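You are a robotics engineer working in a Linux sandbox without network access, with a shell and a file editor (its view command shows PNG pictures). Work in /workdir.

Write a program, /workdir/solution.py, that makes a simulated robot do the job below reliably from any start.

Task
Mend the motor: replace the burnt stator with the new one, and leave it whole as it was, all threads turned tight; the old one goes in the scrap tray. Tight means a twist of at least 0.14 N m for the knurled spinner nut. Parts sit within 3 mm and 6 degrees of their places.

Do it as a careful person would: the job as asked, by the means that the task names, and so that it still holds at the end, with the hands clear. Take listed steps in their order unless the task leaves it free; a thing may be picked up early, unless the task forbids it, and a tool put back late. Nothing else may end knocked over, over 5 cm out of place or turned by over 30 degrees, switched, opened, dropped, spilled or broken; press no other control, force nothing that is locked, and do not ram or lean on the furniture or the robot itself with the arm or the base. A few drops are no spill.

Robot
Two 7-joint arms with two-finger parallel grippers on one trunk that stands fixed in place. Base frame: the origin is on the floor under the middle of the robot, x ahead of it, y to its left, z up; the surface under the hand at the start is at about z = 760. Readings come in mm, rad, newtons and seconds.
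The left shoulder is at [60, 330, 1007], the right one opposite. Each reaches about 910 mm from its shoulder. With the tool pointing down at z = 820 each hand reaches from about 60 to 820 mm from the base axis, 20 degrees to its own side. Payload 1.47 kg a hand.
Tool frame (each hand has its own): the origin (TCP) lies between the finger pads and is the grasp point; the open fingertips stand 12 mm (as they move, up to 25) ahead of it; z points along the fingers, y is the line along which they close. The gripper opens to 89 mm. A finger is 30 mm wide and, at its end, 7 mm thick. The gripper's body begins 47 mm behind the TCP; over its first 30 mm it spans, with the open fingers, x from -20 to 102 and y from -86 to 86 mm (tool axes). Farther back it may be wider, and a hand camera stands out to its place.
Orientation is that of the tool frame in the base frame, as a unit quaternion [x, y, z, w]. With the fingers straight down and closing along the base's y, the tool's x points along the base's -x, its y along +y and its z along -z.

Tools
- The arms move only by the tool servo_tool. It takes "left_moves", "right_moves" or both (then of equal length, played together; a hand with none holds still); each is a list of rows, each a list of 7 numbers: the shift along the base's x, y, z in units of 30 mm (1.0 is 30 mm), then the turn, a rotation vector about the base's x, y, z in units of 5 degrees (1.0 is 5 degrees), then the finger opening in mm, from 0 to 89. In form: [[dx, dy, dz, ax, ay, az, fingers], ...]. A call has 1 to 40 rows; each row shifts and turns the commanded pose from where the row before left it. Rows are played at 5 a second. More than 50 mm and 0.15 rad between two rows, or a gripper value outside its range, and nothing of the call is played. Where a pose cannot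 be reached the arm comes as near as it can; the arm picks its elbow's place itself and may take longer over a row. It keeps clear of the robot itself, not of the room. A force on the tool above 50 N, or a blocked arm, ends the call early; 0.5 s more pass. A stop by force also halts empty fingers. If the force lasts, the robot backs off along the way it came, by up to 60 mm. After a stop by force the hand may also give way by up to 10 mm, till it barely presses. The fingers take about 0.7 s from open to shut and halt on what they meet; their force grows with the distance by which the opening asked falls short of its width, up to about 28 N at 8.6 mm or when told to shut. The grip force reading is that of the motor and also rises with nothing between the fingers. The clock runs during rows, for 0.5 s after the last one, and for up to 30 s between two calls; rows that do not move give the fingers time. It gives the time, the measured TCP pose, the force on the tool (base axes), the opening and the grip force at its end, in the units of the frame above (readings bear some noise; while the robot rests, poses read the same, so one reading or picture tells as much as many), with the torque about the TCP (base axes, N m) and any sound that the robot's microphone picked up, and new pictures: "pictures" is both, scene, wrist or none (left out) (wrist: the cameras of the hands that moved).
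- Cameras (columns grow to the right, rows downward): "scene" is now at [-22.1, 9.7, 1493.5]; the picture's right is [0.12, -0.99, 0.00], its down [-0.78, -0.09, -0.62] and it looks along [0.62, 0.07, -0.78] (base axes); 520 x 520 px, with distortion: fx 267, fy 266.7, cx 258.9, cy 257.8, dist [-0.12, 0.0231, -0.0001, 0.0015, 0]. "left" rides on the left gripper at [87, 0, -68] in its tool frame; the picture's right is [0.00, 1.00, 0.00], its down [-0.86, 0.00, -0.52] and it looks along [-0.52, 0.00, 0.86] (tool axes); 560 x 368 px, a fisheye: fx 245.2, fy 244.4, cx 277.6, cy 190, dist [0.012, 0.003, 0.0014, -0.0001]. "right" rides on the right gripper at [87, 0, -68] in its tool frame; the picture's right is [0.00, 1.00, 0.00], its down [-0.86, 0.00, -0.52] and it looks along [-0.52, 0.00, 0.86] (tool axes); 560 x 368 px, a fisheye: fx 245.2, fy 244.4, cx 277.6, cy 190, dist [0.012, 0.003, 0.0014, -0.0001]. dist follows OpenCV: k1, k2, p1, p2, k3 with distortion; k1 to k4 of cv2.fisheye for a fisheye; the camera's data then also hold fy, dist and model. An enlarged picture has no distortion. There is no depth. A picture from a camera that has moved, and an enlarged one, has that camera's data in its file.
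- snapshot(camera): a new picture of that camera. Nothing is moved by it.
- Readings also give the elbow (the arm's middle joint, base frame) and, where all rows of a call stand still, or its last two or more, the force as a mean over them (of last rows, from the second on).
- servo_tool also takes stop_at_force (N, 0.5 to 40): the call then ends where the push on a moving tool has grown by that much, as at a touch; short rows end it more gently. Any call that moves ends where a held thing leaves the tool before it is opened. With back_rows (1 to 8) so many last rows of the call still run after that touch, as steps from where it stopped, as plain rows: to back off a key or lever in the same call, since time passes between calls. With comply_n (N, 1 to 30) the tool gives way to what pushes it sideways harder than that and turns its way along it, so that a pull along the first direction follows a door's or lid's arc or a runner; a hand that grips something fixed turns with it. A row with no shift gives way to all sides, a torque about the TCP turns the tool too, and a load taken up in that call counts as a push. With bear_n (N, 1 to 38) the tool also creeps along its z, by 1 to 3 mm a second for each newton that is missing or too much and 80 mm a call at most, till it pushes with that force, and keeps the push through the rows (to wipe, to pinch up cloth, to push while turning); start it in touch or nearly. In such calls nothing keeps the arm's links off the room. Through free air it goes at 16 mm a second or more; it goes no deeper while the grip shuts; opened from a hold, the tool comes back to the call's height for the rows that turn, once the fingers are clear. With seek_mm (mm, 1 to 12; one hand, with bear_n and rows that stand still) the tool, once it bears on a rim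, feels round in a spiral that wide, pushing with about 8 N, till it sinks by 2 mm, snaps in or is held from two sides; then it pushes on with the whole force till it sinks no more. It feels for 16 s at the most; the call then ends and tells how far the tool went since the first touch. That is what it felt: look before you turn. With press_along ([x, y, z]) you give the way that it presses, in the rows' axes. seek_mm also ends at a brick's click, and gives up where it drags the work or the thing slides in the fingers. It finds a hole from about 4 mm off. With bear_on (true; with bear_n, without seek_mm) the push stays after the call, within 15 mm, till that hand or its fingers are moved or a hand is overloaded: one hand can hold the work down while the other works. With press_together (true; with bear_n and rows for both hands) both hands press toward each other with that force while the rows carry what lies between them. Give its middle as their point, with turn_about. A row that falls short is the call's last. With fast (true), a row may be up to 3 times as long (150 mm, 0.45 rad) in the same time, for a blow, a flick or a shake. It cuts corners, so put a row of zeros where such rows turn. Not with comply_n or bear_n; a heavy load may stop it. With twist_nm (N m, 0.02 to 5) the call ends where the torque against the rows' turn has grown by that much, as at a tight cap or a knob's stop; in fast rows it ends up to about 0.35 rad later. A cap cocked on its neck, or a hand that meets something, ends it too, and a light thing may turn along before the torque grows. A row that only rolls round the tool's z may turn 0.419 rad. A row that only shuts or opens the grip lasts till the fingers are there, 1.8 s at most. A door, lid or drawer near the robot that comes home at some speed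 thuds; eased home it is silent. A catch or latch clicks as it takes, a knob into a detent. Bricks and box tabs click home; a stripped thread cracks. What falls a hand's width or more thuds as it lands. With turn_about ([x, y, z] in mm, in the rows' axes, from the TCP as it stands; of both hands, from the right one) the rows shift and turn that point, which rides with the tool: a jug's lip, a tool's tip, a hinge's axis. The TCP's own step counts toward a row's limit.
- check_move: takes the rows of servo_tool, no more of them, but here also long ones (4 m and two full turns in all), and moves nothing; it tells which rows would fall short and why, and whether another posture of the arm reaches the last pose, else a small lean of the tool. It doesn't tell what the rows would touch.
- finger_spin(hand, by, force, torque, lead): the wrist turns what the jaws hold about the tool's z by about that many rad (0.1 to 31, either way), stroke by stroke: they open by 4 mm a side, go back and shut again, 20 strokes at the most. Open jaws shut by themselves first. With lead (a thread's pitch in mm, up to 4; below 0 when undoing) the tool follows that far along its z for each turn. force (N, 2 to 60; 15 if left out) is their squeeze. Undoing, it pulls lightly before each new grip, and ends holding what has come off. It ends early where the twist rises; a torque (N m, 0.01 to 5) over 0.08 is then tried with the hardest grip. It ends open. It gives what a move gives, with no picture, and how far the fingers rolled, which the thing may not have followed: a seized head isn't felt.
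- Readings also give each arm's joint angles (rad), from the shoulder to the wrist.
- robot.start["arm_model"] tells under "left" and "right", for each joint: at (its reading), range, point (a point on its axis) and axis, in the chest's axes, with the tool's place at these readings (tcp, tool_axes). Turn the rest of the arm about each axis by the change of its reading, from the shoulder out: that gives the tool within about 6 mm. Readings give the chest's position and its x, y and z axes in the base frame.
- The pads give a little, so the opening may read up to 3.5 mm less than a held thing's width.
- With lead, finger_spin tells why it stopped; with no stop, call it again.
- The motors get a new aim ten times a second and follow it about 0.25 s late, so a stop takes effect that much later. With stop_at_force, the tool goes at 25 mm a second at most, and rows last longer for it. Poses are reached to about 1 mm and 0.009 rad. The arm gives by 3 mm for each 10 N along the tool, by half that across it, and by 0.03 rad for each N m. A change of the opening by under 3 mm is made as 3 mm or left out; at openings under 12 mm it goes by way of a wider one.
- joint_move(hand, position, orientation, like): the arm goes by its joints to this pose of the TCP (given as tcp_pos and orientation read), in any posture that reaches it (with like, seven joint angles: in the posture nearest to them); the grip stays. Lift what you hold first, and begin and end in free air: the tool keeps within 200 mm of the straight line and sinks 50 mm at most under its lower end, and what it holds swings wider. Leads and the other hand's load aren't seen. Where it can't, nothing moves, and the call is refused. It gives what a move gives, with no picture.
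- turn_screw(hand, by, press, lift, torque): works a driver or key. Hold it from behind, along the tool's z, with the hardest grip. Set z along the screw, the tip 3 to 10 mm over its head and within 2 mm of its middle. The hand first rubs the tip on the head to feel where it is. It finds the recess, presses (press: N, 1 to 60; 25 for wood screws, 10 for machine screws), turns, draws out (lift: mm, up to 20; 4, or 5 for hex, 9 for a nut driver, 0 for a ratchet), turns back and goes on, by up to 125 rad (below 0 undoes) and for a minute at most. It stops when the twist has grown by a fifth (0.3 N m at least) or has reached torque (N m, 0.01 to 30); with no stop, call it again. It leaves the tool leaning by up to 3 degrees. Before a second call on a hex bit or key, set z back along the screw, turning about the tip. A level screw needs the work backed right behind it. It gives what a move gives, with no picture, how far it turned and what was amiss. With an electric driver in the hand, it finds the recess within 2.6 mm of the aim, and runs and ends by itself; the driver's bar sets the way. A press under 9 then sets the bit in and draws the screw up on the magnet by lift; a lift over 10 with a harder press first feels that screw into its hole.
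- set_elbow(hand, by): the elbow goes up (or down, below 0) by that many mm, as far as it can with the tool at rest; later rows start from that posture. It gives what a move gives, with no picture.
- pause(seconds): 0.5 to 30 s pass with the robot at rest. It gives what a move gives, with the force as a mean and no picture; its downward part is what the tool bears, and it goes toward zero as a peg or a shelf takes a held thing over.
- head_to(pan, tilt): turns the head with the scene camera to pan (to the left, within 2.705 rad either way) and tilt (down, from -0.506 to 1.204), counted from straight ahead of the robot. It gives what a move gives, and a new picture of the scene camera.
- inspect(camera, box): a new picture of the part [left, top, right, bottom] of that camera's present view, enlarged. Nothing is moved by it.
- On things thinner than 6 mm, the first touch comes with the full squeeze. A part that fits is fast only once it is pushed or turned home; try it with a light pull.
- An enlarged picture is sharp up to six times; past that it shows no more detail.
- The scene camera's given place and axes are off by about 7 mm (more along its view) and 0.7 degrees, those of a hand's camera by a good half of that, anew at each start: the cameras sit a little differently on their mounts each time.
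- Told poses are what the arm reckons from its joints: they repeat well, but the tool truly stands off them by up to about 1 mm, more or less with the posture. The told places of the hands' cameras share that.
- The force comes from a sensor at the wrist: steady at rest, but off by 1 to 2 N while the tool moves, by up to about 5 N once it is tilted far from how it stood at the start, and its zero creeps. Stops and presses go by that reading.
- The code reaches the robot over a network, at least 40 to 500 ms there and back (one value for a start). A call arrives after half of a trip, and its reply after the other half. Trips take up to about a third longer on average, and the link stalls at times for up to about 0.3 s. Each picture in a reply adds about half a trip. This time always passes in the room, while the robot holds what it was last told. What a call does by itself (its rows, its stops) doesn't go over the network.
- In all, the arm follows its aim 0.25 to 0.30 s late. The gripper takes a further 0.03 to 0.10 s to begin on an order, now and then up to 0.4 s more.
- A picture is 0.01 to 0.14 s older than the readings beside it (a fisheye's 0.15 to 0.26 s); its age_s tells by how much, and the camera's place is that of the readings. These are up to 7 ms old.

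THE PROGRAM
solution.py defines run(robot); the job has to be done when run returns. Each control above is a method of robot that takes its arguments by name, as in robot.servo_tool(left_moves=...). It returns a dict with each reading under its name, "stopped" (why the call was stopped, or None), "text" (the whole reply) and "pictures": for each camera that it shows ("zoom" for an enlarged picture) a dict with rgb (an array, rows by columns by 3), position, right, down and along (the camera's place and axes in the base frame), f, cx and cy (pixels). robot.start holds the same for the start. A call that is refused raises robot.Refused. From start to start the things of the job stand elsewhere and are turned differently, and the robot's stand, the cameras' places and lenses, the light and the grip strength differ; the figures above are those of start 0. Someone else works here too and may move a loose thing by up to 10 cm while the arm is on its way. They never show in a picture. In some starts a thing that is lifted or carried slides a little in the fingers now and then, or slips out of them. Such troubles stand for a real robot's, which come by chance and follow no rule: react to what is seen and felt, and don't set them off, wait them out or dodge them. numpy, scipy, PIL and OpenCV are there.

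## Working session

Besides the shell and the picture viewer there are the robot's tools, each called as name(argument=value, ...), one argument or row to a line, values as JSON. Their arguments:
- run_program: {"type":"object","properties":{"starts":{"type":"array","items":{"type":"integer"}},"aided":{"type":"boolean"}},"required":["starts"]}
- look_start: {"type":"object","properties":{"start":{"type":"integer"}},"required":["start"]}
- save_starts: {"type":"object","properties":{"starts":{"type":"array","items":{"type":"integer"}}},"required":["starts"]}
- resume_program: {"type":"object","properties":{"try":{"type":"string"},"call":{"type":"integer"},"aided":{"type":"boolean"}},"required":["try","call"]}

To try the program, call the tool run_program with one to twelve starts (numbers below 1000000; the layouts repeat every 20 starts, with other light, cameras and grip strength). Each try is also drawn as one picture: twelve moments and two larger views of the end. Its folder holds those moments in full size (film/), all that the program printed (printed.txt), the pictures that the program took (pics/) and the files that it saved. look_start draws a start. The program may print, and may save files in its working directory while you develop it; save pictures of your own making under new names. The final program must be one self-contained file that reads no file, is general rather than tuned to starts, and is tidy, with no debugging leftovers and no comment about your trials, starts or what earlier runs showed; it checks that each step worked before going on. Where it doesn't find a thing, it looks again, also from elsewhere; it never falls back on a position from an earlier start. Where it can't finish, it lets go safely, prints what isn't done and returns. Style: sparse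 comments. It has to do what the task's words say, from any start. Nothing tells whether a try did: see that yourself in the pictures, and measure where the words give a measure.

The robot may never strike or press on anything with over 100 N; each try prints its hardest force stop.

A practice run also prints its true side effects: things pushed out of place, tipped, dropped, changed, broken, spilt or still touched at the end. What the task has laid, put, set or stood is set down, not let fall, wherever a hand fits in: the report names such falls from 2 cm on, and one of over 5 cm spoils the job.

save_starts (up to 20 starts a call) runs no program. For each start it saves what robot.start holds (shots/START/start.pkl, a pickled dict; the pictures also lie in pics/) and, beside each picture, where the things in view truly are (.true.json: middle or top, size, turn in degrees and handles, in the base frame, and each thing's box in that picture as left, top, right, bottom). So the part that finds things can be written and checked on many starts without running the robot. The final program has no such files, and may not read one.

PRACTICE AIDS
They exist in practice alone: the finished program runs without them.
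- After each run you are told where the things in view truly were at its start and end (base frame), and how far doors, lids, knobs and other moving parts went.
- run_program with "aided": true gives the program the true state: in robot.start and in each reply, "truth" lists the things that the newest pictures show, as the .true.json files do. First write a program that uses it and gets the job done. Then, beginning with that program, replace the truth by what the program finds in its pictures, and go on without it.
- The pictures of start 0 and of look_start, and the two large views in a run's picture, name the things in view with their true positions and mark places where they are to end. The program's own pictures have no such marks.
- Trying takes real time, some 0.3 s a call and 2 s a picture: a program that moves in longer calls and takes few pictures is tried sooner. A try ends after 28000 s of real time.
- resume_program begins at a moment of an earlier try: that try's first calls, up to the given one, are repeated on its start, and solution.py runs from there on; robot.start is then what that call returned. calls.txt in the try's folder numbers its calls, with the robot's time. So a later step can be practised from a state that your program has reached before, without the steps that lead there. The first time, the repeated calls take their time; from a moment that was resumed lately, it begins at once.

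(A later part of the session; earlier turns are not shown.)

```bash
cd /workdir && wc -l src/*.py dbg.py && cat src/a_head.py src/b_view.py src/c_shape.py
```

```text
   79 src/a_head.py
   86 src/b_view.py
  107 src/c_shape.py
  107 src/d_parts.py
  183 src/e_arm.py
  286 src/f_bench.py
  288 src/g_job.py
   72 dbg.py
 1208 total
"""Replaces the burnt stator of the motor on the thrust stand. Lengths in mm, angles in degrees."""
import cv2
import numpy as np
from scipy.optimize import least_squares
from scipy.spatial import cKDTree
from scipy.spatial.transform import Rotation as Rot

UP = np.array([0.0, 0.0, 1.0])

# The kit. Heights count from the top of the board, sizes are half lengths along and across the stand's x.
BOARD, PLATE, SCREWS, TRAY = (100, 330), (48, 65), (39, 56), (50, 42)
TABLE, TRAY_FLOOR, PLATE_TOP, SCREW_TOP, TRAY_RIM, SHAFT_TIP, NUT_TOP = -9, 4, 14, 15.5, 24, 104, 122
BLADE = 108
TRAVEL = 158


class Trouble(Exception):
    """The job cannot go on."""


class Setback(Exception):
    """A step did not work and is to be begun again."""


def unit(v):
    return v / (np.linalg.norm(v, axis=-1, keepdims=True) + 1e-12)


def wrap(angle, period=360.0):
    return (angle + period / 2) % period - period / 2


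def turn(yaw):
    return Rot.from_euler('z', yaw, degrees=True)


def heading(v):
    return np.degrees(np.arctan2(v[1], v[0]))


def slant(axis):
    return np.degrees(np.arccos(np.clip(axis[2], -1, 1)))


def upright(axis):
    """The least turn that takes the vertical to `axis`."""
    return Rot.from_rotvec(unit(np.cross(UP, axis) + [1e-9, 0, 0]) * slant(axis), degrees=True)


def at(xy, z):
    return np.array([xy[0], xy[1], z], float)


def apart(a, b):
    return np.linalg.norm(np.asarray(a)[..., :2] - np.asarray(b)[..., :2], axis=-1)


def ramp(value, start, end):
    return np.clip((value - start) / (end - start), 0, 1)


def circle(radius, z, count):
    a = np.arange(count) * 2 * np.pi / count
    return np.stack([radius * np.cos(a), radius * np.sin(a), np.full(count, float(z))], -1)


def lattice(half, step):
    """Level grid of points about the origin, as (rows, columns, 3)."""
    x, y = (np.arange(-int(h / step), int(h / step) + 1) * float(step) for h in np.broadcast_to(half, 2))
    return np.stack(np.meshgrid(x, y, [0.0], indexing='ij'), -1)[:, :, 0]


def peaks(points, scores, gap, count):
    """Indices of the best scores that lie at least `gap` apart."""
    scores, found = np.array(scores, float), []
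    while len(found) < count and scores.max() > -np.inf:
        found.append(scores.argmax())
        scores[np.linalg.norm(points - points[found[-1]], axis=-1) < gap] = -np.inf
    return found
# ---------------------------------------------------------------- pictures

class View:
    """A picture with its camera; `mount` (shift, turn in camera axes) corrects the told place."""

    def __init__(self, pic, mount=None):
        self.pic, self.rgb = pic, np.ascontiguousarray(pic['rgb'])
        self.f = np.array([pic['f'], pic.get('fy', pic['f'])], float)
        self.c = np.array([pic['cx'], pic['cy']], float)
        self.model, self.dist = pic.get('model'), np.array(pic.get('dist', []), float)
        self.told = Rot.from_matrix(np.array([pic['right'], pic['down'], pic['along']], float).T)
        self.tensors, self.colours = {}, {}
        self.place(np.zeros(6) if mount is None else mount)

    def place(self, mount):
        self.eye = np.array(self.pic['position'], float) + self.told.apply(mount[:3])
        self.axes = (self.told * Rot.from_rotvec(mount[3:])).as_matrix()

    def project(self, points):
        q = (np.asarray(points, float) - self.eye) @ self.axes
        k = self.dist
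        if self.model == 'fisheye':
            r = np.hypot(q[..., 0], q[..., 1]) + 1e-9
            t = np.arctan2(r, q[..., 2])
            m = q[..., :2] * (t * np.polyval([*k[3::-1], 1], t * t) / r)[..., None]
        else:
            m = q[..., :2] / np.maximum(q[..., 2:], 1e-3)
            if len(k):
                u, v = m[..., 0], m[..., 1]
                r2 = np.minimum(u * u + v * v, 3.0)
                g = np.polyval([k[4], k[1], k[0], 1], r2)
                m = np.stack([u * g + 2 * k[2] * u * v + k[3] * (r2 + 2 * u * u),
                              v * g + 2 * k[3] * u * v + k[2] * (r2 + 2 * v * v)], -1)
        return m * self.f + self.c

    def sees(self, uv, margin=2):
        h, w = self.rgb.shape[:2]
        return (uv[..., 0] > margin) & (uv[..., 0] < w - 1 - margin) & (uv[..., 1] > margin) & (uv[..., 1] < h - 1 - margin)

    def scale(self, point):
        """Pixels per mm at a point."""
        side = unit(np.cross(point - self.eye, self.axes[:, 1]))
        return np.linalg.norm(self.project(point + side) - self.project(point))

    def along_ray(self, point, z):
        """The point at height z that is seen where `point` is."""
        return self.eye + (point - self.eye) * (z - self.eye[2]) / (point[2] - self.eye[2])

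    def colour(self, name, points):
        """How much of that colour, from 0 to 1, the picture shows at these points."""
        if not self.colours:
            rgb = cv2.GaussianBlur(self.rgb.astype(np.float32), (0, 0), 0.8)
            r, g, b = np.moveaxis(np.log(rgb + 8), -1, 0)
            warm, cool, light = r - g, b - g, rgb.mean(2)
            teal = ramp(warm, -0.22, -0.36) * ramp(cool, 0.35, 0.2)
            grey = ramp(abs(warm), 0.2, 0.1) * ramp(abs(cool), 0.2, 0.12)
            self.colours = dict(
                light=light, teal=teal, blue=ramp(cool, 0.25, 0.45),
                red=ramp(warm, 0.4, 0.7) * ramp(cool, -0.55, -0.35),
                orange=ramp(cool, -0.45, -0.7) * ramp(warm, 0.15, 0.3),
                white=grey * ramp(light, 90, 130), dark=ramp(light, 90, 60) * (1 - teal),
                metal=ramp(warm, -0.3, -0.15) * ramp(warm, 0.4, 0.25) * ramp(abs(cool), 0.4, 0.25))
        return sample(self.colours[name], self.project(points))

    def edge(self, uv, normal, blur):
        """How strong an edge with that normal is at these pixels, in units of the picture's grain."""
        blur = round(max(blur, 0.8), 1)
        if blur not in self.tensors:
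            image = cv2.GaussianBlur(np.sqrt(self.rgb.astype(np.float32) + 6), (0, 0), blur)
            gx, gy = cv2.Sobel(image, cv2.CV_32F, 1, 0), cv2.Sobel(image, cv2.CV_32F, 0, 1)
            tensor = np.stack([(gx * gx).sum(2), (gx * gy).sum(2), (gy * gy).sum(2)], -1) * blur ** 2
            grain = np.percentile((tensor[..., 0] + tensor[..., 2])[::3, ::3], 35)
            self.tensors[blur] = tensor / (grain + 0.15)
        xx, xy, yy = np.moveaxis(sample(self.tensors[blur], uv), -1, 0)
        a, b = normal[..., 0], normal[..., 1]
        across = np.maximum(xx * a * a + 2 * xy * a * b + yy * b * b, 0)
        return np.maximum(np.sqrt(across) - np.sqrt(np.maximum(xx + yy - across, 0)), 0)


def sample(image, uv):
    flat = np.clip(uv, -9, 9999).astype(np.float32).reshape(-1, 2)
    rows = np.resize(flat, (len(flat) // 1024 + 1, 1024, 2))
    out = cv2.remap(image, rows[..., 0], rows[..., 1], cv2.INTER_LINEAR)
    return out.reshape(rows.shape[0] * 1024, -1)[:len(flat)].reshape(uv.shape[:-1] + image.shape[2:])




# ---------------------------------------------------------------- turned parts

OUTLINE = 72
WIDE = (2.5, 1.6, 1.2, 0.8, 0.4)


class Shape:
    """A convex turned body. `profile` holds (radius, height) from the foot up; `rings` holds the circles that
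    show as edges, each with the slopes of the faces that meet there (0 for a side, 90 for a top)."""

    def __init__(self, profile, rings):
        self.radius, self.height = np.max(profile, 0)
        self.mesh = np.vstack([circle(r, z, 72) for r, z in profile])
        self.rings = rings

    def edges(self, eye, middle, axis):
        """Points and tangents, in the base frame, of the edges seen from `eye`; the outline comes first."""
        rot = upright(axis)
        foot = middle - axis * self.height / 2
        eye = rot.inv().apply(eye - foot)
        rays = upright(unit(UP * self.height / 2 - eye)).inv().apply(self.mesh - eye)
        flat = rays[:, :2] / rays[:, 2:]
        hull = cv2.convexHull(flat.astype(np.float32), returnPoints=False)[:, 0]
        hull = np.append(hull, hull[0])
        run = np.append(0, np.cumsum(np.linalg.norm(np.diff(flat[hull], axis=0), axis=1)))
        stops = np.arange(OUTLINE) * run[-1] / OUTLINE
        points = [np.stack([np.interp(stops, run, c) for c in self.mesh[hull].T], -1)]
        tangents = [np.diff(self.mesh[hull], axis=0)[np.searchsorted(run, stops, 'right') - 1]]
        for r, z, *slopes in self.rings:
            ring = circle(r, z, 32 if r < 5 else 56)
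            out = unit(ring * [1, 1, 0])
            facing = [(unit(eye - ring) * (out * np.cos(s) + UP * np.sin(s))).sum(1) > 0.15 for s in np.radians(slopes)]
            shown = np.all(facing, 0)
            points.append(ring[shown])
            tangents.append(np.cross(UP, out[shown]))
        return rot.apply(np.vstack(points)) + foot, rot.apply(unit(np.vstack(tangents)))


def trace(view, points, tangents):
    """Pixels of edge points and the edges' normals there."""
    uv = view.project(points)
    along = unit(view.project(points + 0.05 * tangents) - uv)
    return uv, along[..., ::-1] * [1, -1]


def fit(view, shape, middle, axis, slack, lean=0.01, reaches=(1.6, 0.8, 0.4)):
    """Draws a shape onto the edges of a picture. `slack` (mm along each base axis) and `lean` (degrees) say how far
    it may plausibly be from the given pose. Returns the middle, the axis and the share of its edges that were found."""
    spread = np.array([*np.broadcast_to(slack, 3), lean, lean], float)
    scale, x = view.scale(middle), np.zeros(5)

    def tilt(x):
        return Rot.from_rotvec(upright(axis).apply([x[3], x[4], 0]), degrees=True)

    for reach in reaches:
        points, tangents = shape.edges(view.eye, middle + x[:3], tilt(x).apply(axis))
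        uv, normal = trace(view, points, tangents)
        steps = np.linspace(-1, 1, 21)
        span = max(reach * scale, 1.5)
        strength = view.edge(uv[:, None] + normal[:, None] * steps[:, None] * span, normal[:, None], 1.0 + span / 12)
        crests = (strength[:, 1:-1] >= strength[:, :-2]) & (strength[:, 1:-1] > strength[:, 2:])
        best = (np.sqrt(strength[:, 1:-1]) * crests * (1 - 0.6 * steps[1:-1] ** 2)).argmax(1) + 1
        a, b, c = (strength[np.arange(len(uv)), best + k] for k in (-1, 0, 1))
        offset = (steps[best] + 0.05 * np.clip((c - a) / (2 * b - a - c + 1e-6), -1, 1)) * span
        weight = b / (b + 3) * crests.any(1) * view.sees(uv)
        target, local = uv + normal * offset[:, None], tilt(x).inv().apply(points - middle - x[:3])

        def misses(x):
            return ((view.project(tilt(x).apply(local) + middle + x[:3]) - target) * normal).sum(1) / scale

        for _ in range(5):
            miss = misses(x)
            slope = np.stack([(misses(x + d) - miss) / 0.01 for d in np.eye(5) * 0.01], 1)
            trust = weight / (1 + (miss / (0.25 * reach)) ** 2) / 0.5 ** 2
            x = x - np.linalg.solve(slope.T * trust @ slope + np.diag(spread ** -2), slope.T * trust @ miss + x / spread ** 2)
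    share = np.mean(weight * (np.abs(misses(x)) < max(0.25, 0.8 / scale)))
    return middle + x[:3], tilt(x).apply(axis), share


def match(view, part, middle, axis, shifts, step):
    """How well a part explains the picture at each of these shifts, which lie about `step` apart."""
    points, tangents = (a[::2] for a in part.shape.edges(view.eye, middle, axis))
    normal = trace(view, points, tangents)[1]
    blur = 1.2 * 1.3 ** round(np.log(max(0.5 * step * view.scale(middle), 1)) / np.log(1.3))
    strength = view.edge(view.project(points + shifts[:, None]), normal, blur)
    return np.mean(strength / (strength + 4), 1) * (0.4 + 0.6 * tint(view, part, middle, axis, shifts))


def tint(view, part, middle, axis, shifts):
    """How well, from 0 to 1, the colours within the outline suit a part."""
    rim = part.shape.edges(view.eye, middle, axis)[0][:OUTLINE:4] - middle
    inside = middle + np.vstack([0.35 * rim[::2], 0.6 * rim, 0.85 * rim]) + shifts[:, None]
    suits = ramp(view.colour(part.colour, inside).mean(1), 0.03, 0.2)
    return suits * ramp(view.colour(part.shuns, inside).mean(1), 0.2, 0.08) if part.shuns else suits


def search(view, part, poses, shifts, step, count=3, **freedom):
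    """Fits (quality, middle, axis) of a part, best first, from the poses (middle, axis), each tried at all shifts."""
    scores = np.concatenate([match(view, part, middle, axis, shifts, step) for middle, axis in poses])
    states = np.vstack([np.c_[middle + shifts, np.tile(axis * 20, (len(shifts), 1))] for middle, axis in poses])
    fits = []
    for k in peaks(states, scores, 2.5 * step, count):
        middle, axis, share = fit(view, part.shape, states[k, :3], states[k, 3:] / 20, **freedom)
        fits.append((share * (0.4 + 0.6 * tint(view, part, middle, axis, np.zeros((1, 3)))[0]), middle, axis))
    return sorted(fits, key=lambda f: -f[0])
```

```bash
cd /workdir && cat src/d_parts.py src/e_arm.py
```

```text
# ---------------------------------------------------------------- the things of the job

class Part:
    """`seat` is the height of its foot in the motor, `hold` that of the fingertips over its foot, and
    `period` the turn after which it looks the same."""

    def __init__(self, name, shape, colour, shuns=None, seat=0.0, hold=0.0, period=None):
        self.name, self.shape, self.colour, self.shuns = name, shape, colour, shuns
        self.seat, self.hold, self.period = seat, hold, period
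        self.radius, self.height = shape.radius, shape.height
        self.middle, self.axis, self.yaw, self.home_yaw = None, UP, 0.0, None
        self.mounted, self.placed = False, False

    def footprint(self, yaw):
        points = np.vstack([circle(self.radius, 0, 16), np.zeros(3)])
        if self.period == 180:
            points = np.vstack([points, turn(yaw).apply(lattice((BLADE, 9), 9).reshape(-1, 3))])
        return points

    def read_yaw(self, view):
        """Its turn about the vertical, from the blades, the windows or the teeth."""
        angles = np.arange(360.0)
        if self.period == 180:
            rays = np.stack([circle(r, 0, 360) for r in range(18, 56, 2)]) + self.middle
            white = view.colour('white', rays).mean(0).reshape(2, 180).sum(0)
            off = wrap(angles[:180] - np.convolve(np.tile(white, 3), np.hanning(31), 'same')[180:360].argmax(), 180)
            white = white * (abs(off) < 25) + 1e-6
            self.yaw = (np.average(off, weights=white) - off[0]) % 180
        elif self.period:
            radii, z = ((14, 15.5, 17), 12.5) if self.period == 60 else ((19.5, 19.8), 6)
            light = np.log(view.colour('light', np.stack([circle(r, z, 360) for r in radii]) + self.middle) + 8).mean(0)
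            self.yaw = np.angle(np.sum(light * np.exp(2j * np.pi * angles / self.period))) / (2 * np.pi) * self.period


def make_parts():
    dome = [(11.66 * (1 - t ** 1.64) ** 0.67, 11.2 + 16.8 * t) for t in (0.15, 0.3, 0.45, 0.6, 0.72, 0.82, 0.9, 0.96, 1)]
    nut = Shape([(12, 0), (12, 11.2)] + dome, [(11.9, 11.2, 0, 20)])
    washer, hub, bell = (Shape([(r, 0), (r, h)], [(r, h, 0, 90), (3.3, h, 90)]) for r, h in ((11, 8), (11, 11), (24, 25)))
    stator = Shape([(9.5, 0), (20.4, 2), (20.4, 14), (9.5, 16)],
                   [(20.4, 14, 0, 90), (19.15, 14, 90), (9.5, 16, 90), (7.3, 16, 90)])
    return (Part('spinner nut', nut, 'metal', 'red', seat=94, hold=1.8),
            Part('drive washer', washer, 'red', seat=86, hold=1.2),
            Part('propeller', hub, 'dark', 'red', seat=75, hold=1.5, period=180),
            Part('bell', bell, 'blue', seat=50, hold=9, period=60),
            Part('burnt stator', stator, 'dark', 'orange', seat=51, hold=3, period=30),
            Part('new stator', stator, 'orange', seat=51, hold=3, period=30))


SHAFT = Part('shaft', Shape([(3, 0), (3, 23), (2.1, 24)], [(2.1, 24, 90)]), 'metal')
CORNERS = np.array([(1, 1, 0), (1, -1, 0), (-1, 1, 0), (-1, -1, 0)])


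def blue_on_board(view, level):
    """Likely places of the motor: something blue at its height with the teal board to both sides."""
    grid = lattice((450, 700), 4) + [600, 0, level]
    teal = view.colour('teal', grid)
    sides = cv2.blur(teal, (45, 35))
    blue = cv2.GaussianBlur(view.colour('blue', grid + 60 * UP), (0, 0), 3)
    score = (blue * (np.roll(sides, 42, 1) + 0.05) * (np.roll(sides, -42, 1) + 0.05)).ravel()
    points = grid.reshape(-1, 3)
    return [points[k] for k in peaks(points, score, 80, 2) if score[k] > 0.002]


def find_screws(view, centre, yaw, reach):
    """The corner screws of the stand's plate, as (which corner, pixel)."""
    grid = lattice(reach + 80, 1) + centre
    image = sample(cv2.GaussianBlur(view.rgb, (0, 0), 1), view.project(grid)).min(2).astype(np.float32)
    ground = cv2.morphologyEx(image, cv2.MORPH_OPEN, cv2.getStructuringElement(cv2.MORPH_ELLIPSE, (11, 11)))
    spots = np.clip(cv2.GaussianBlur(image, (0, 0), 1.5) - ground, 0, 45) * ramp(ground, 170, 130)
    spots = cv2.GaussianBlur(cv2.dilate(spots, np.ones((5, 5), np.uint8)), (0, 0), 1.5)
    trials = []
    for twist in yaw + np.arange(-8, 9, 2):
        for size in (0.94, 0.97, 1, 1.03, 1.06):
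            cells = np.round(turn(twist).apply(CORNERS * [*SCREWS, 0] * size)[:, :2]).astype(int) + 80
            total = sum(spots[i:i + 2 * reach + 1, j:j + 2 * reach + 1] for i, j in cells)
            trials.append((total.max(), cells + np.unravel_index(total.argmax(), total.shape)))
    found = []
    for corner, (i, j) in enumerate(max(trials, key=lambda t: t[0])[1]):
        patch = lattice(9, 0.25) + grid[i, j]
        light = cv2.GaussianBlur(view.colour('light', patch), (0, 0), 1)
        low, high = np.median(light), light[20:-20, 20:-20].max()
        count, labels, stats, _ = cv2.connectedComponentsWithStats((light > (low + high) / 2).astype(np.uint8))
        for k in range(1, count):
            width, height, area = stats[k, 2:] / [4, 4, 16]
            if 22 < area < 50 and area > 0.68 * width * height and abs(width - height) < 1.5 and high > low + 20:
                found.append((corner, view.project(patch[labels == k].mean(0))))
    return found


def find_tray(view, near, level):
    """Middle and yaw of the red tray, or None. What is dark may be a hand in front of it and counts neither way."""
    grid = lattice(230, 2) + at(near, level)
    planes = [grid + z * UP for z in (4, TRAY_RIM - 2)]
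    red = np.min([view.colour('red', p) for p in planes], 0)
    clear = np.min([view.sees(view.project(p)) * ramp(view.colour('light', p), 30, 55) for p in planes], 0)
    evidence = (red - (1 - red) * clear).astype(np.float32)
    trials = []
    for yaw in range(0, 180, 4):
        out = (abs(turn(-yaw).apply(lattice(76, 2).reshape(-1, 3))[:, :2]) - TRAY).max(1).reshape(77, 77)
        inside = (out < -1).astype(np.float32)
        score = (cv2.filter2D(evidence, -1, inside) - cv2.filter2D(red, -1, np.float32((out > 1) & (out < 10)))) / inside.sum()
        score += 0.2 * cv2.filter2D((1 - red) * clear, -1, np.float32((out > 1) & (out < 8))) / inside.sum()
        trials.append((score.max(), grid.reshape(-1, 3)[score.argmax()], yaw))
    score, middle, yaw = max(trials, key=lambda t: t[0])
    return (middle, yaw) if score > 0.4 else None


# ---------------------------------------------------------------- arms

WIND = 162


def pointing_down(yaw):
    """Tool pointing down with its camera toward heading `yaw` + 180."""
    return turn(yaw) * Rot.from_quat([0, 1, 0, 0])


def tip_reach(opening):
    """How far the fingertips stand ahead of the TCP."""
    return np.sqrt(55.0 ** 2 - (opening / 2 - 9.0) ** 2) - 30.04


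def hand_blocks(opening):
    """The hand as blocks (x from, x to, |y| from, |y| to, foremost z) in the tool frame."""
    half, tip = opening / 2, tip_reach(opening)
    return np.array([(-15, 15, half - 4, half + 8, tip + 1), (-15, 15, half, half + 15, tip - 13),
                     (-20, 20, half, half + 30, -4), (-31, 31, -99, half + 50, -38),
                     (0, 110, -99, 22, -42), (-57, 0, -99, 22, -70)])


class Arm:
    """One arm with its commanded pose (p, R), its camera and what it holds."""

    def __init__(self, robot, side):
        self.robot, self.side, self.now = robot, side, robot.start
        self.sign = 1 if side == 'left' else -1
        self.shoulder = np.array([60.0, 330.0 * self.sign, 1007.0])
        self.p, self.R, self.opening = self.pos, self.rot, min(self.width, 89.0)
        self.mount, self.calibrated, self.rested, self.parked = np.zeros(6), False, True, False
        self.held, self.offset, self.held_axis, self.twist, self.facing = None, np.zeros(3), -UP, 0.0, 0.0
        camera = View(robot.start['pictures'][side])
        self.lens = camera.pic
        self.eye, self.axes = self.rot.inv().apply(camera.eye - self.pos), self.rot.inv() * camera.told

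    def read(self, name):
        return np.array(self.now[f'{self.side}_{name}'], float)

    pos = property(lambda self: self.read('tcp_pos'))
    rot = property(lambda self: Rot.from_quat(self.read('orientation')))
    force = property(lambda self: self.read('ft_force'))
    torque = property(lambda self: self.read('moment')[2])
    width = property(lambda self: float(self.read('width')))
    wrist = property(lambda self: np.degrees(self.read('joint angles')[6]) * self.sign)
    yaw = property(lambda self: heading(self.R.apply([-1, 0, 0])))

    def play(self, rows, **options):
        """Rows are (shift in mm, turn in degrees, opening). Returns why they were stopped, if they were."""
        rows = np.array(rows, float)
        for batch in np.split(rows, range(40, len(rows), 40)):
            moves = batch / [30, 30, 30, 5, 5, 5, 1]
            self.now = self.robot.servo_tool(**{self.side + '_moves': moves.tolist()}, **options)
            self.opening, self.rested, self.parked = batch[-1, 6], False, False
            stopped = self.now['stopped']
            if stopped:
                self.p, self.R = self.pos, self.rot
                if self.held and 'asked' not in stopped:
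                    self.rest()
            else:
                self.p = self.p + batch[:, :3].sum(0)
                for row in batch:
                    self.R = Rot.from_rotvec(row[3:6], degrees=True) * self.R
                if np.linalg.norm(self.force) < 2 and np.linalg.norm(self.p - self.pos) > 2:
                    self.p = self.pos
            if self.held and self.width < 2 * self.held.radius - 6:
                part = self.drop()
                part.placed = False
                raise Setback(f'the {part.name} slipped out of the fingers')
            if stopped:
                return stopped
        return None

    def drop(self):
        """Notes where the held part leaves the hand."""
        part, self.held = self.held, None
        part.middle, part.axis, part.yaw = self.pos + self.rot.apply(self.offset), UP, self.yaw + self.twist
        part.placed = True
        return part

    def leg(self, shift=(0, 0, 0), spin=(0, 0, 0), opening=None, step=45.0):
        shift, spin = np.array(shift, float), np.array(spin, float)
        n = int(max(1, np.ceil(np.linalg.norm(shift) / step), np.ceil(np.linalg.norm(spin) / 8.4)))
        return [[*shift / n, *spin / n, self.opening if opening is None else opening]] * n

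    def roll(self, angle, opening=None):
        """Rows that turn the tool about its own axis, anticlockwise as seen from behind it."""
        n = int(max(1, np.ceil(abs(angle) / 23.5)))
        return [[0, 0, 0, *self.R.apply([0, 0, -angle / n]), self.opening if opening is None else opening]] * n

    def orbit(self, angle, rise):
        """Rows that turn the held part about its own upright axis."""
        n = int(np.ceil(abs(angle) / 8.4))
        path = -turn(np.linspace(0, angle, n + 1)[:, None]).apply(self.R.apply(self.offset))
        return [[x, y, rise / n, 0, 0, angle / n, self.opening] for x, y, _ in np.diff(path, axis=0)]

    def spin_to(self, rot):
        return (rot * self.R.inv()).as_rotvec(degrees=True)

    def go(self, point, rot=None, opening=None, step=45.0, **options):
        return self.play(self.leg(point - self.p, self.spin_to(self.R if rot is None else rot), opening, step), **options)

    def grip(self, opening):
        self.play(self.leg(opening=opening))

    def rest(self):
        self.now, self.rested = self.robot.pause(seconds=0.5), True

    def span(self, z):
        """How far from its shoulder the hand can be at that height while it points down."""
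        return np.sqrt(649.0 ** 2 - (z + 247 - self.shoulder[2]) ** 2) + 61

    def spare(self, points, z):
        return self.span(z) - apart(points, self.shoulder)

    def nearest(self, point):
        share = min(1.0, self.span(point[2]) / apart(point, self.shoulder))
        return at(self.shoulder + (point - self.shoulder) * share, point[2])

    def swing(self, point):
        return wrap(heading(point - self.shoulder) - heading(self.p - self.shoulder))

    def wrist_at(self, point, yaw):
        return wrap(self.wrist + yaw - self.yaw - self.swing(point))

    def travel(self, point, yaw, safe, opening=None):
        """To a point, pointing down: by way of the safe height, and rolling the way that the wrist allows."""
        level = pointing_down(self.yaw)
        spin = self.wrist_at(point, yaw) - self.wrist + self.swing(point)
        if apart(point, self.p) < 12 and abs(spin) < 12:
            self.go(point, pointing_down(yaw), opening)
        else:
            if self.p[2] < safe - 3 or slant(self.R.apply(-UP)) > 1:
                self.go(self.nearest(at(self.p, max(safe, self.p[2]))), level)
            rolled = spin - self.swing(point) if abs(spin) > 40 else 0.0
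            rows = self.roll(rolled) if rolled else []
            over = self.nearest(at(point, max(safe, point[2])))
            rows += self.leg(over - self.p, UP * (spin - rolled), opening, 36.0 if self.held else 45.0)
            if over[2] > point[2]:
                rows += self.leg(opening=opening) + self.leg(point - over, opening=opening)
            self.play(rows)
        for _ in range(2):
            askew = np.degrees((pointing_down(yaw) * self.rot.inv()).magnitude())
            if np.linalg.norm(self.pos - point) < 3 and askew < 1.5:
                return
            self.p, self.R = self.pos, self.rot
            self.go(point, pointing_down(yaw), step=5, stop_at_force=8)
        raise Setback(f'the {self.side} hand did not get to its place')

    def lower(self, target, rot, beyond=0.0, near=1.0, force=3.5):
        """Feels its way down along the tool. Returns how far short of `target` it came to rest."""
        down = rot.apply(UP)
        gap = (target - self.p) @ down
        for _ in range(4):
            slow = target - down * min(6.0, gap)
            rows = self.leg(slow - self.p, self.spin_to(rot), step=5) + self.leg(target + down * beyond - slow, step=2)
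            stopped = self.play(rows, stop_at_force=force)
            before, gap = gap, (target - self.pos) @ down
            if not stopped or gap < near or before - gap < 1:
                break
        return gap

    def wiggle(self, radius):
        """Presses lightly and circles, so that a held part finds its way onto the shaft."""
        path = np.vstack([np.zeros(3), circle(radius, -1.8, 8), [radius, 0, -1.8], [0, 0, -1.8]])
        twists = np.diff([0, 0, 3, 0, -3, 0, 3, 0, -3, 0, 0])
        self.play([[*shift, 0, 0, twist, self.opening] for shift, twist in zip(np.diff(path, axis=0), twists)])

    def look(self, point, radius):
        """An enlarged picture of what lies within `radius` of a point."""
        if not self.rested:
            self.rest()
        right, down, along = (self.rot * self.axes).as_matrix().T
        place = dict(position=self.pos + self.rot.apply(self.eye), right=right, down=down, along=along)
        whole = View({**self.lens, **place}, self.mount)
        size = np.array(whole.rgb.shape[1::-1]) - 1
        half = np.clip(radius * whole.scale(point), 45, 140)
        middle = np.clip(whole.project(point), half, size - half)
        box = [int(round(v)) for v in (*(middle - half), *(middle + half))]
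        return View(self.robot.inspect(camera=self.side, box=box)['pictures']['zoom'], self.mount)
```

```bash
cd /workdir && cat src/f_bench.py
```

```text
# ---------------------------------------------------------------- knowing the bench

WORK_YAW = 270


class Bench:
    """Finds the stand, the tray and the parts, and keeps track of them."""

    def __init__(self, robot):
        self.robot, self.left, self.right = robot, Arm(robot, 'left'), Arm(robot, 'right')
        self.parts = self.nut, self.washer, self.propeller, self.bell, self.burnt, self.new = make_parts()
        self.level, self.centre, self.yaw = 760.0 - TABLE, None, 0.0
        self.tray, self.tray_yaw, self.blocked = None, 0.0, []

    def place(self, x=0.0, y=0.0, height=0.0):
        return at(self.centre, self.level) + turn(self.yaw).apply([x, y, height])

    def local(self, points):
        return turn(-self.yaw).apply(points - self.place())

    def move(self, arm, point, yaw, opening=None):
        arm.travel(point, yaw, self.level + TRAVEL, opening)

    def park(self, arm):
        if not arm.parked:
            point = np.array([330.0, 450.0 * arm.sign, self.level + 310])
            self.move(arm, point, arm.yaw + arm.swing(point) + np.clip(arm.wrist, -130, 130) - arm.wrist)
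            arm.parked = True

    def use(self, arm):
        """Clears the other arm away and makes sure that this arm's camera is calibrated."""
        self.park(self.right if arm is self.left else self.left)
        if not arm.calibrated:
            shots = self.view_screws(arm, ((90, 225), (130, 165), (180, 200), (110, 190)), 2)
            if not shots:
                raise Trouble(f'the {arm.side} camera could not be calibrated')
        return arm

    def arm_for(self, point, wish):
        z = self.level + TRAVEL
        return wish if wish.spare(point, z) > 0 else max(self.left, self.right, key=lambda arm: arm.spare(point, z))

    def sightings_of_motor(self):
        for camera in ('left', 'scene', 'right'):
            yield from blue_on_board(View(self.robot.start['pictures'][camera]), self.level)[:1]
        self.park(self.left)
        for pan in (0.15, 0.6, -0.4):
            yield from blue_on_board(View(self.robot.head_to(pan=pan, tilt=0.85)['pictures']['scene']), self.level)

    def find_stand(self):
        """Finds the stand, and with its screws and a touch of the nut calibrates the left camera."""
        arm = self.left
        self.park(self.right)
        for self.centre in self.sightings_of_motor():
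            self.yaw, arm.mount = 0.0, np.zeros(6)
            shots = self.view_screws(arm, ((90, 230), (90, 170), (WORK_YAW, TRAVEL), (WORK_YAW, 215), (225, 200)), 3)
            if shots:
                break
        else:
            raise Trouble('the thrust stand was not found')
        self.level = self.feel_nut() - NUT_TOP
        self.adjust(arm, shots)
        for part in self.parts[:5]:
            part.mounted, part.middle = True, self.place(height=part.seat + part.height / 2)
        self.propeller.read_yaw(shots[-1][0])

    def view_screws(self, arm, poses, needed):
        shots = []
        for k, (yaw, height) in enumerate(poses):
            self.move(arm, arm.nearest(self.place(height=height)), yaw, 80)
            view = arm.look(self.place(height=SCREW_TOP), 90 if shots else 110)
            screws = find_screws(view, self.place(height=SCREW_TOP), self.yaw, 35)
            if len(screws) >= 3 and self.adjust(arm, shots + [(view, screws)]):
                shots.append((view, screws))
            if len(shots) == needed:
                arm.calibrated = True
                return shots
            if k == 1 and not shots and arm is self.left:
                break
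        return None

    def adjust(self, arm, shots):
        """Fits the camera's mount, and for the left arm also the stand's place, to the screws that were seen."""
        start = np.array([0, 0, 0, 0, 0, 0, *self.centre[:2], self.yaw])
        spread = np.array([5, 5, 5, 0.006, 0.006, 0.006] + [100 if arm is self.left else 0.05] * 3)

        def misses(x):
            screws = at(x[6:8], self.level + SCREW_TOP) + turn(x[8]).apply(CORNERS * [*SCREWS, 0])
            rows = []
            for view, seen in shots:
                view.place(x[:6])
                rows += [(view.project(screws[k]) - uv) / view.scale(screws[k]) for k, uv in seen]
            return np.append(rows, 0.15 * (x - start) / spread)

        result = least_squares(misses, start, loss='soft_l1', f_scale=0.3, x_scale=np.minimum(spread, 5))
        if abs(misses(result.x)[:-9]).max() > 0.8:
            return False
        arm.mount = result.x[:6]
        if arm is self.left:
            self.centre, self.yaw = result.x[6:8], result.x[8]
        return True

    def feel_nut(self):
        """The height of the nut's top, felt with shut fingers."""
        arm, top = self.left, self.place(height=NUT_TOP + tip_reach(0))
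        self.move(arm, top + 16 * UP, WORK_YAW)
        arm.grip(0)
        resting = arm.force[2]
        for _ in range(4):
            if not arm.go(top - 12 * UP, step=2, stop_at_force=3):
                break
            arm.play(arm.leg(-1.5 * UP))
            if arm.force[2] > resting + 1.5:
                height = arm.pos[2] - tip_reach(0)
                arm.go(top + 16 * UP, pointing_down(WORK_YAW))
                return height
        raise Trouble('the spinner nut is not where it belongs')

    def floor(self, point):
        """The height of what a thing at that point would rest on."""
        local = abs(self.local(at(point, 0))[:2])
        if self.tray is not None and self.in_tray(point):
            return TRAY_FLOOR
        return PLATE_TOP if (local < PLATE).all() else 0 if (local < BOARD).all() else TABLE

    def in_tray(self, point, margin=0.0):
        return (abs(turn(-self.tray_yaw).apply(point - self.tray)[:2]) + margin < TRAY).all()

    def obstacles(self, but):
        """Points on the tops of the things that stand on the board."""
        stand = np.vstack([lattice(PLATE, 8).reshape(-1, 3) + PLATE_TOP * UP, circle(25, 52, 16),
                           circle(10, 25, 8) + [0, -50, 0], circle(4, SHAFT_TIP + 2, 8)])
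        points = [turn(self.yaw).apply(stand) + self.place()] + self.blocked
        if self.tray is not None:
            tray = lattice(1, 1 / 8).reshape(-1, 3)
            tray[:, 2] = np.where(abs(tray).max(1) > 0.9, TRAY_RIM + 2, TRAY_FLOOR)
            points.append(turn(self.tray_yaw).apply(tray * [*TRAY, 1]) + self.tray)
        for part in self.parts:
            if part is not but and (part.placed or part.mounted):
                points.append(part.footprint(part.yaw) + part.middle + part.height / 2 * UP)
        return np.vstack(points)

    def best_yaw(self, arm, part, middle, axis, opening, yaws=None):
        """The way to face a part that leaves the hand most room and keeps it off what stands behind the board."""
        tcp = middle + axis * (tip_reach(2 * part.radius) + part.hold - part.height / 2)
        points, blocks, scores = self.obstacles(part) - tcp, hand_blocks(opening), []
        yaws = np.arange(0, 360, 10.0) if yaws is None else yaws
        outline = [(x, y * s, 0) for b in blocks for x in b[:2] for y, s in ((b[3], 1), (b[3], -1))]
        for yaw in yaws:
            rot = upright(axis) * pointing_down(yaw)
            x, y, z = rot.inv().apply(points).T[:, :, None]
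            dx = np.maximum(blocks[:, 0] - x, x - blocks[:, 1])
            dy = np.maximum(blocks[:, 2] - abs(y), abs(y) - blocks[:, 3])
            room = np.where(z < blocks[:, 4], np.maximum(dx, dy), 99).min()
            overhang = self.local(tcp + rot.apply(outline))[:, 0].max() - BOARD[0] - 12
            strain = abs(arm.wrist_at(tcp, yaw)) - 145
            scores.append(min(room, 10) - 0.15 * max(overhang, 0) - 2 * max(strain, 0)
                          - 0.012 * abs(wrap(yaw - WORK_YAW)) - 0.003 * abs(wrap(yaw - arm.yaw)))
        return yaws[int(np.argmax(scores))]

    def free_spot(self, part, wish, arms):
        """A clear place on the board, near `wish`, that these arms reach."""
        footprint = part.footprint(self.yaw + 90)
        half = np.array(BOARD) - abs(part.footprint(90)).max(0)[:2] - 6
        spots = turn(self.yaw).apply(lattice(half, 5).reshape(-1, 3)) + self.place()
        for arm in arms:
            spots = spots[arm.spare(spots, self.level + TRAVEL + 20) > 0]
        if not len(spots):
            raise Trouble(f'there is no place for the {part.name}')
        room = cKDTree(self.obstacles(part)[:, :2]).query((spots[:, None] + footprint)[..., :2])[0].min(1)
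        behind = np.maximum(self.local(spots)[:, 0] - 35, 0)
        return spots[np.argmax(np.minimum(room, 28) - 0.06 * apart(spots, wish) - 0.2 * behind)]

    def viewpoints(self, first, arms):
        """Pictures from above: of the given place, then of the whole board, from two sides each."""
        along = sorted((self.place(0, y) for y in (-250, -85, 85, 250)), key=lambda p: apart(p, first))
        for place, yaw in [(first, 270), (first, 90)] + [(p, yaw) for yaw in (270, 90) for p in along]:
            arm = self.arm_for(place, arms[0]) if len(arms) > 1 else arms[0]
            point = arm.nearest(at(place, self.level + TRAVEL + 15))
            if abs(arm.wrist_at(point, yaw)) > 150:
                yaw += 40 if yaw == 90 else -40
            self.move(self.use(arm), point, yaw, None if arm.held else 89)
            yield at(place, self.level), arm.look(at(place, self.level), 150)

    def find_tray(self, arms):
        first = self.place(0, -190) if self.tray is None else self.tray
        for place, view in self.viewpoints(first, arms):
            found = find_tray(view, place, self.level)
            if found:
                self.tray, self.tray_yaw = found
                return view
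        raise Trouble('the scrap tray was not found')

    def spot(self, part, view, place):
        """Where a part seems to be in a picture from far above, or None."""
        tiles = lattice(150, 50).reshape(-1, 3) + at(place, self.level)
        tiles = tiles[view.sees(view.project(tiles), -30) & (abs(self.local(tiles)[:, :2]) < np.add(BOARD, 55)).all(1)]
        poses = [(at(tile, self.level + self.floor(tile) + part.height / 2), UP) for tile in tiles]
        taken = [p.middle for p in self.parts if p is not part and (p.placed or p.mounted)]
        if poses:
            fits = search(view, part, poses, lattice(25, 1.6).reshape(-1, 3), 1.6, 6, slack=(3, 3, 1), reaches=(2.5, 1.5))
            for quality, middle, _ in fits:
                if quality > 0.22 and all(apart(middle, p) > 12 for p in taken):
                    return middle
        return None

    def candidates(self, part, wish):
        if part.placed:
            yield part.middle
        first = self.place(0, -130) if part.middle is None else part.middle
        for place, view in self.viewpoints(first, (wish, self.left, self.right)):
            middle = self.spot(part, view, place)
            if middle is not None:
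                yield middle

    def examine(self, arm, part):
        """Measures a loose part from close above. False if it is not there."""
        view = arm.look(part.middle, 62 if part is self.propeller else part.radius + 24)
        shifts = lattice(18, 1.2).reshape(-1, 3)
        quality, middle, axis = search(view, part, [(part.middle, part.axis)], shifts, 1.2, slack=3, lean=4)[0]
        if quality < 0.55 or slant(axis) > 3:
            leans = [unit(UP + d) for d in np.vstack([circle(0.2, 0, 6), circle(0.42, 0, 10)])]
            poses = [(part.middle + z * UP, lean) for lean in leans for z in (-5, 4)]
            leaning = search(view, part, poses, lattice(18, 1.5).reshape(-1, 3), 1.5, 5, slack=4, lean=8, reaches=WIDE)[0]
            if leaning[0] > quality + (0.12 if slant(axis) < 4 else 0.03):
                quality, middle, axis = leaning
        if quality < 0.4:
            return False
        floors = {self.floor(middle + d) for d in circle(0.5 * part.radius, 0, 4)}
        z = min((self.level + f + part.height / 2 for f in floors), key=lambda z: abs(z - middle[2]))
        if slant(axis) < 6 and abs(z - middle[2]) < 5:
            middle, axis, _ = fit(view, part.shape, view.along_ray(middle, z), UP, (3, 3, 0.01))
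        part.middle, part.axis, part.placed = middle, axis, True
        part.read_yaw(view)
        return True

    def on_shaft(self, part):
        """Looks at the motor and notes where the shaft is. Returns how far above its seat the part sits, or None."""
        arm, seated = self.left, part.seat + part.height / 2
        self.move(self.use(arm), self.place(height=TRAVEL), WORK_YAW, 2 * part.radius + 16)
        view = arm.look(self.place(height=max(seated + 8, 78)), 62 if part is self.propeller else 40)
        if part is not self.nut:
            tip = self.place(height=SHAFT_TIP - SHAFT.height / 2)
            quality, tip, _ = search(view, SHAFT, [(tip, UP)], lattice(4, 0.5).reshape(-1, 3), 0.5, 5, slack=(2, 2, 0.01))[0]
            if quality > 0.42:
                self.centre = tip[:2]
        heights = np.arange(0, SHAFT_TIP - part.seat + 1, 0.8)[:, None] * UP
        quality, middle, _ = search(view, part, [(self.place(height=seated), UP)], heights, 1.0, slack=(0.1, 0.1, 2))[0]
        part.mounted = quality > 0.33 and apart(middle, self.centre) < 2
        if not part.mounted:
            return None
        lift = middle[2] - self.level - seated
        part.middle, part.axis, part.placed = self.place(height=seated + (lift if lift > 1.3 else 0)), UP, False
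        part.read_yaw(view)
        if part.home_yaw is None and part is not self.new:
            part.home_yaw = part.yaw
        return lift

    def locate(self, part, wish):
        """Brings a hand over a part, facing it as it will grip it. Returns that arm."""
        if not part.placed and part.middle is not None and apart(part.middle, self.centre) < 15:
            if self.on_shaft(part) is not None:
                return self.left
        opening = 2 * part.radius + 16
        for part.middle in self.candidates(part, wish):
            if not part.placed:
                part.axis = UP
            arm, faced = None, None
            for _ in range(4):
                last, arm = arm, self.arm_for(part.middle, wish)
                yaws = part.yaw + np.array([0, 180]) if part is self.propeller and (part.placed or last) else None
                yaw = self.best_yaw(arm, part, part.middle, part.axis, opening, yaws)
                height = part.middle[2] + tip_reach(opening) + (48 if part.placed else 70)
                near_stand = apart(part.middle, self.centre) < 125 and not part.placed
                hover = arm.nearest(at(part.middle, self.level + TRAVEL if near_stand else height))
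                if arm is last and abs(wrap(yaw - faced)) < 11 and apart(arm.p, hover) < 10:
                    arm.facing = yaw
                    return arm
                self.move(self.use(arm), hover, yaw, opening)
                faced = yaw
                if not self.examine(arm, part):
                    break
            part.placed = False
        raise Trouble(f'the {part.name} was not found')
```

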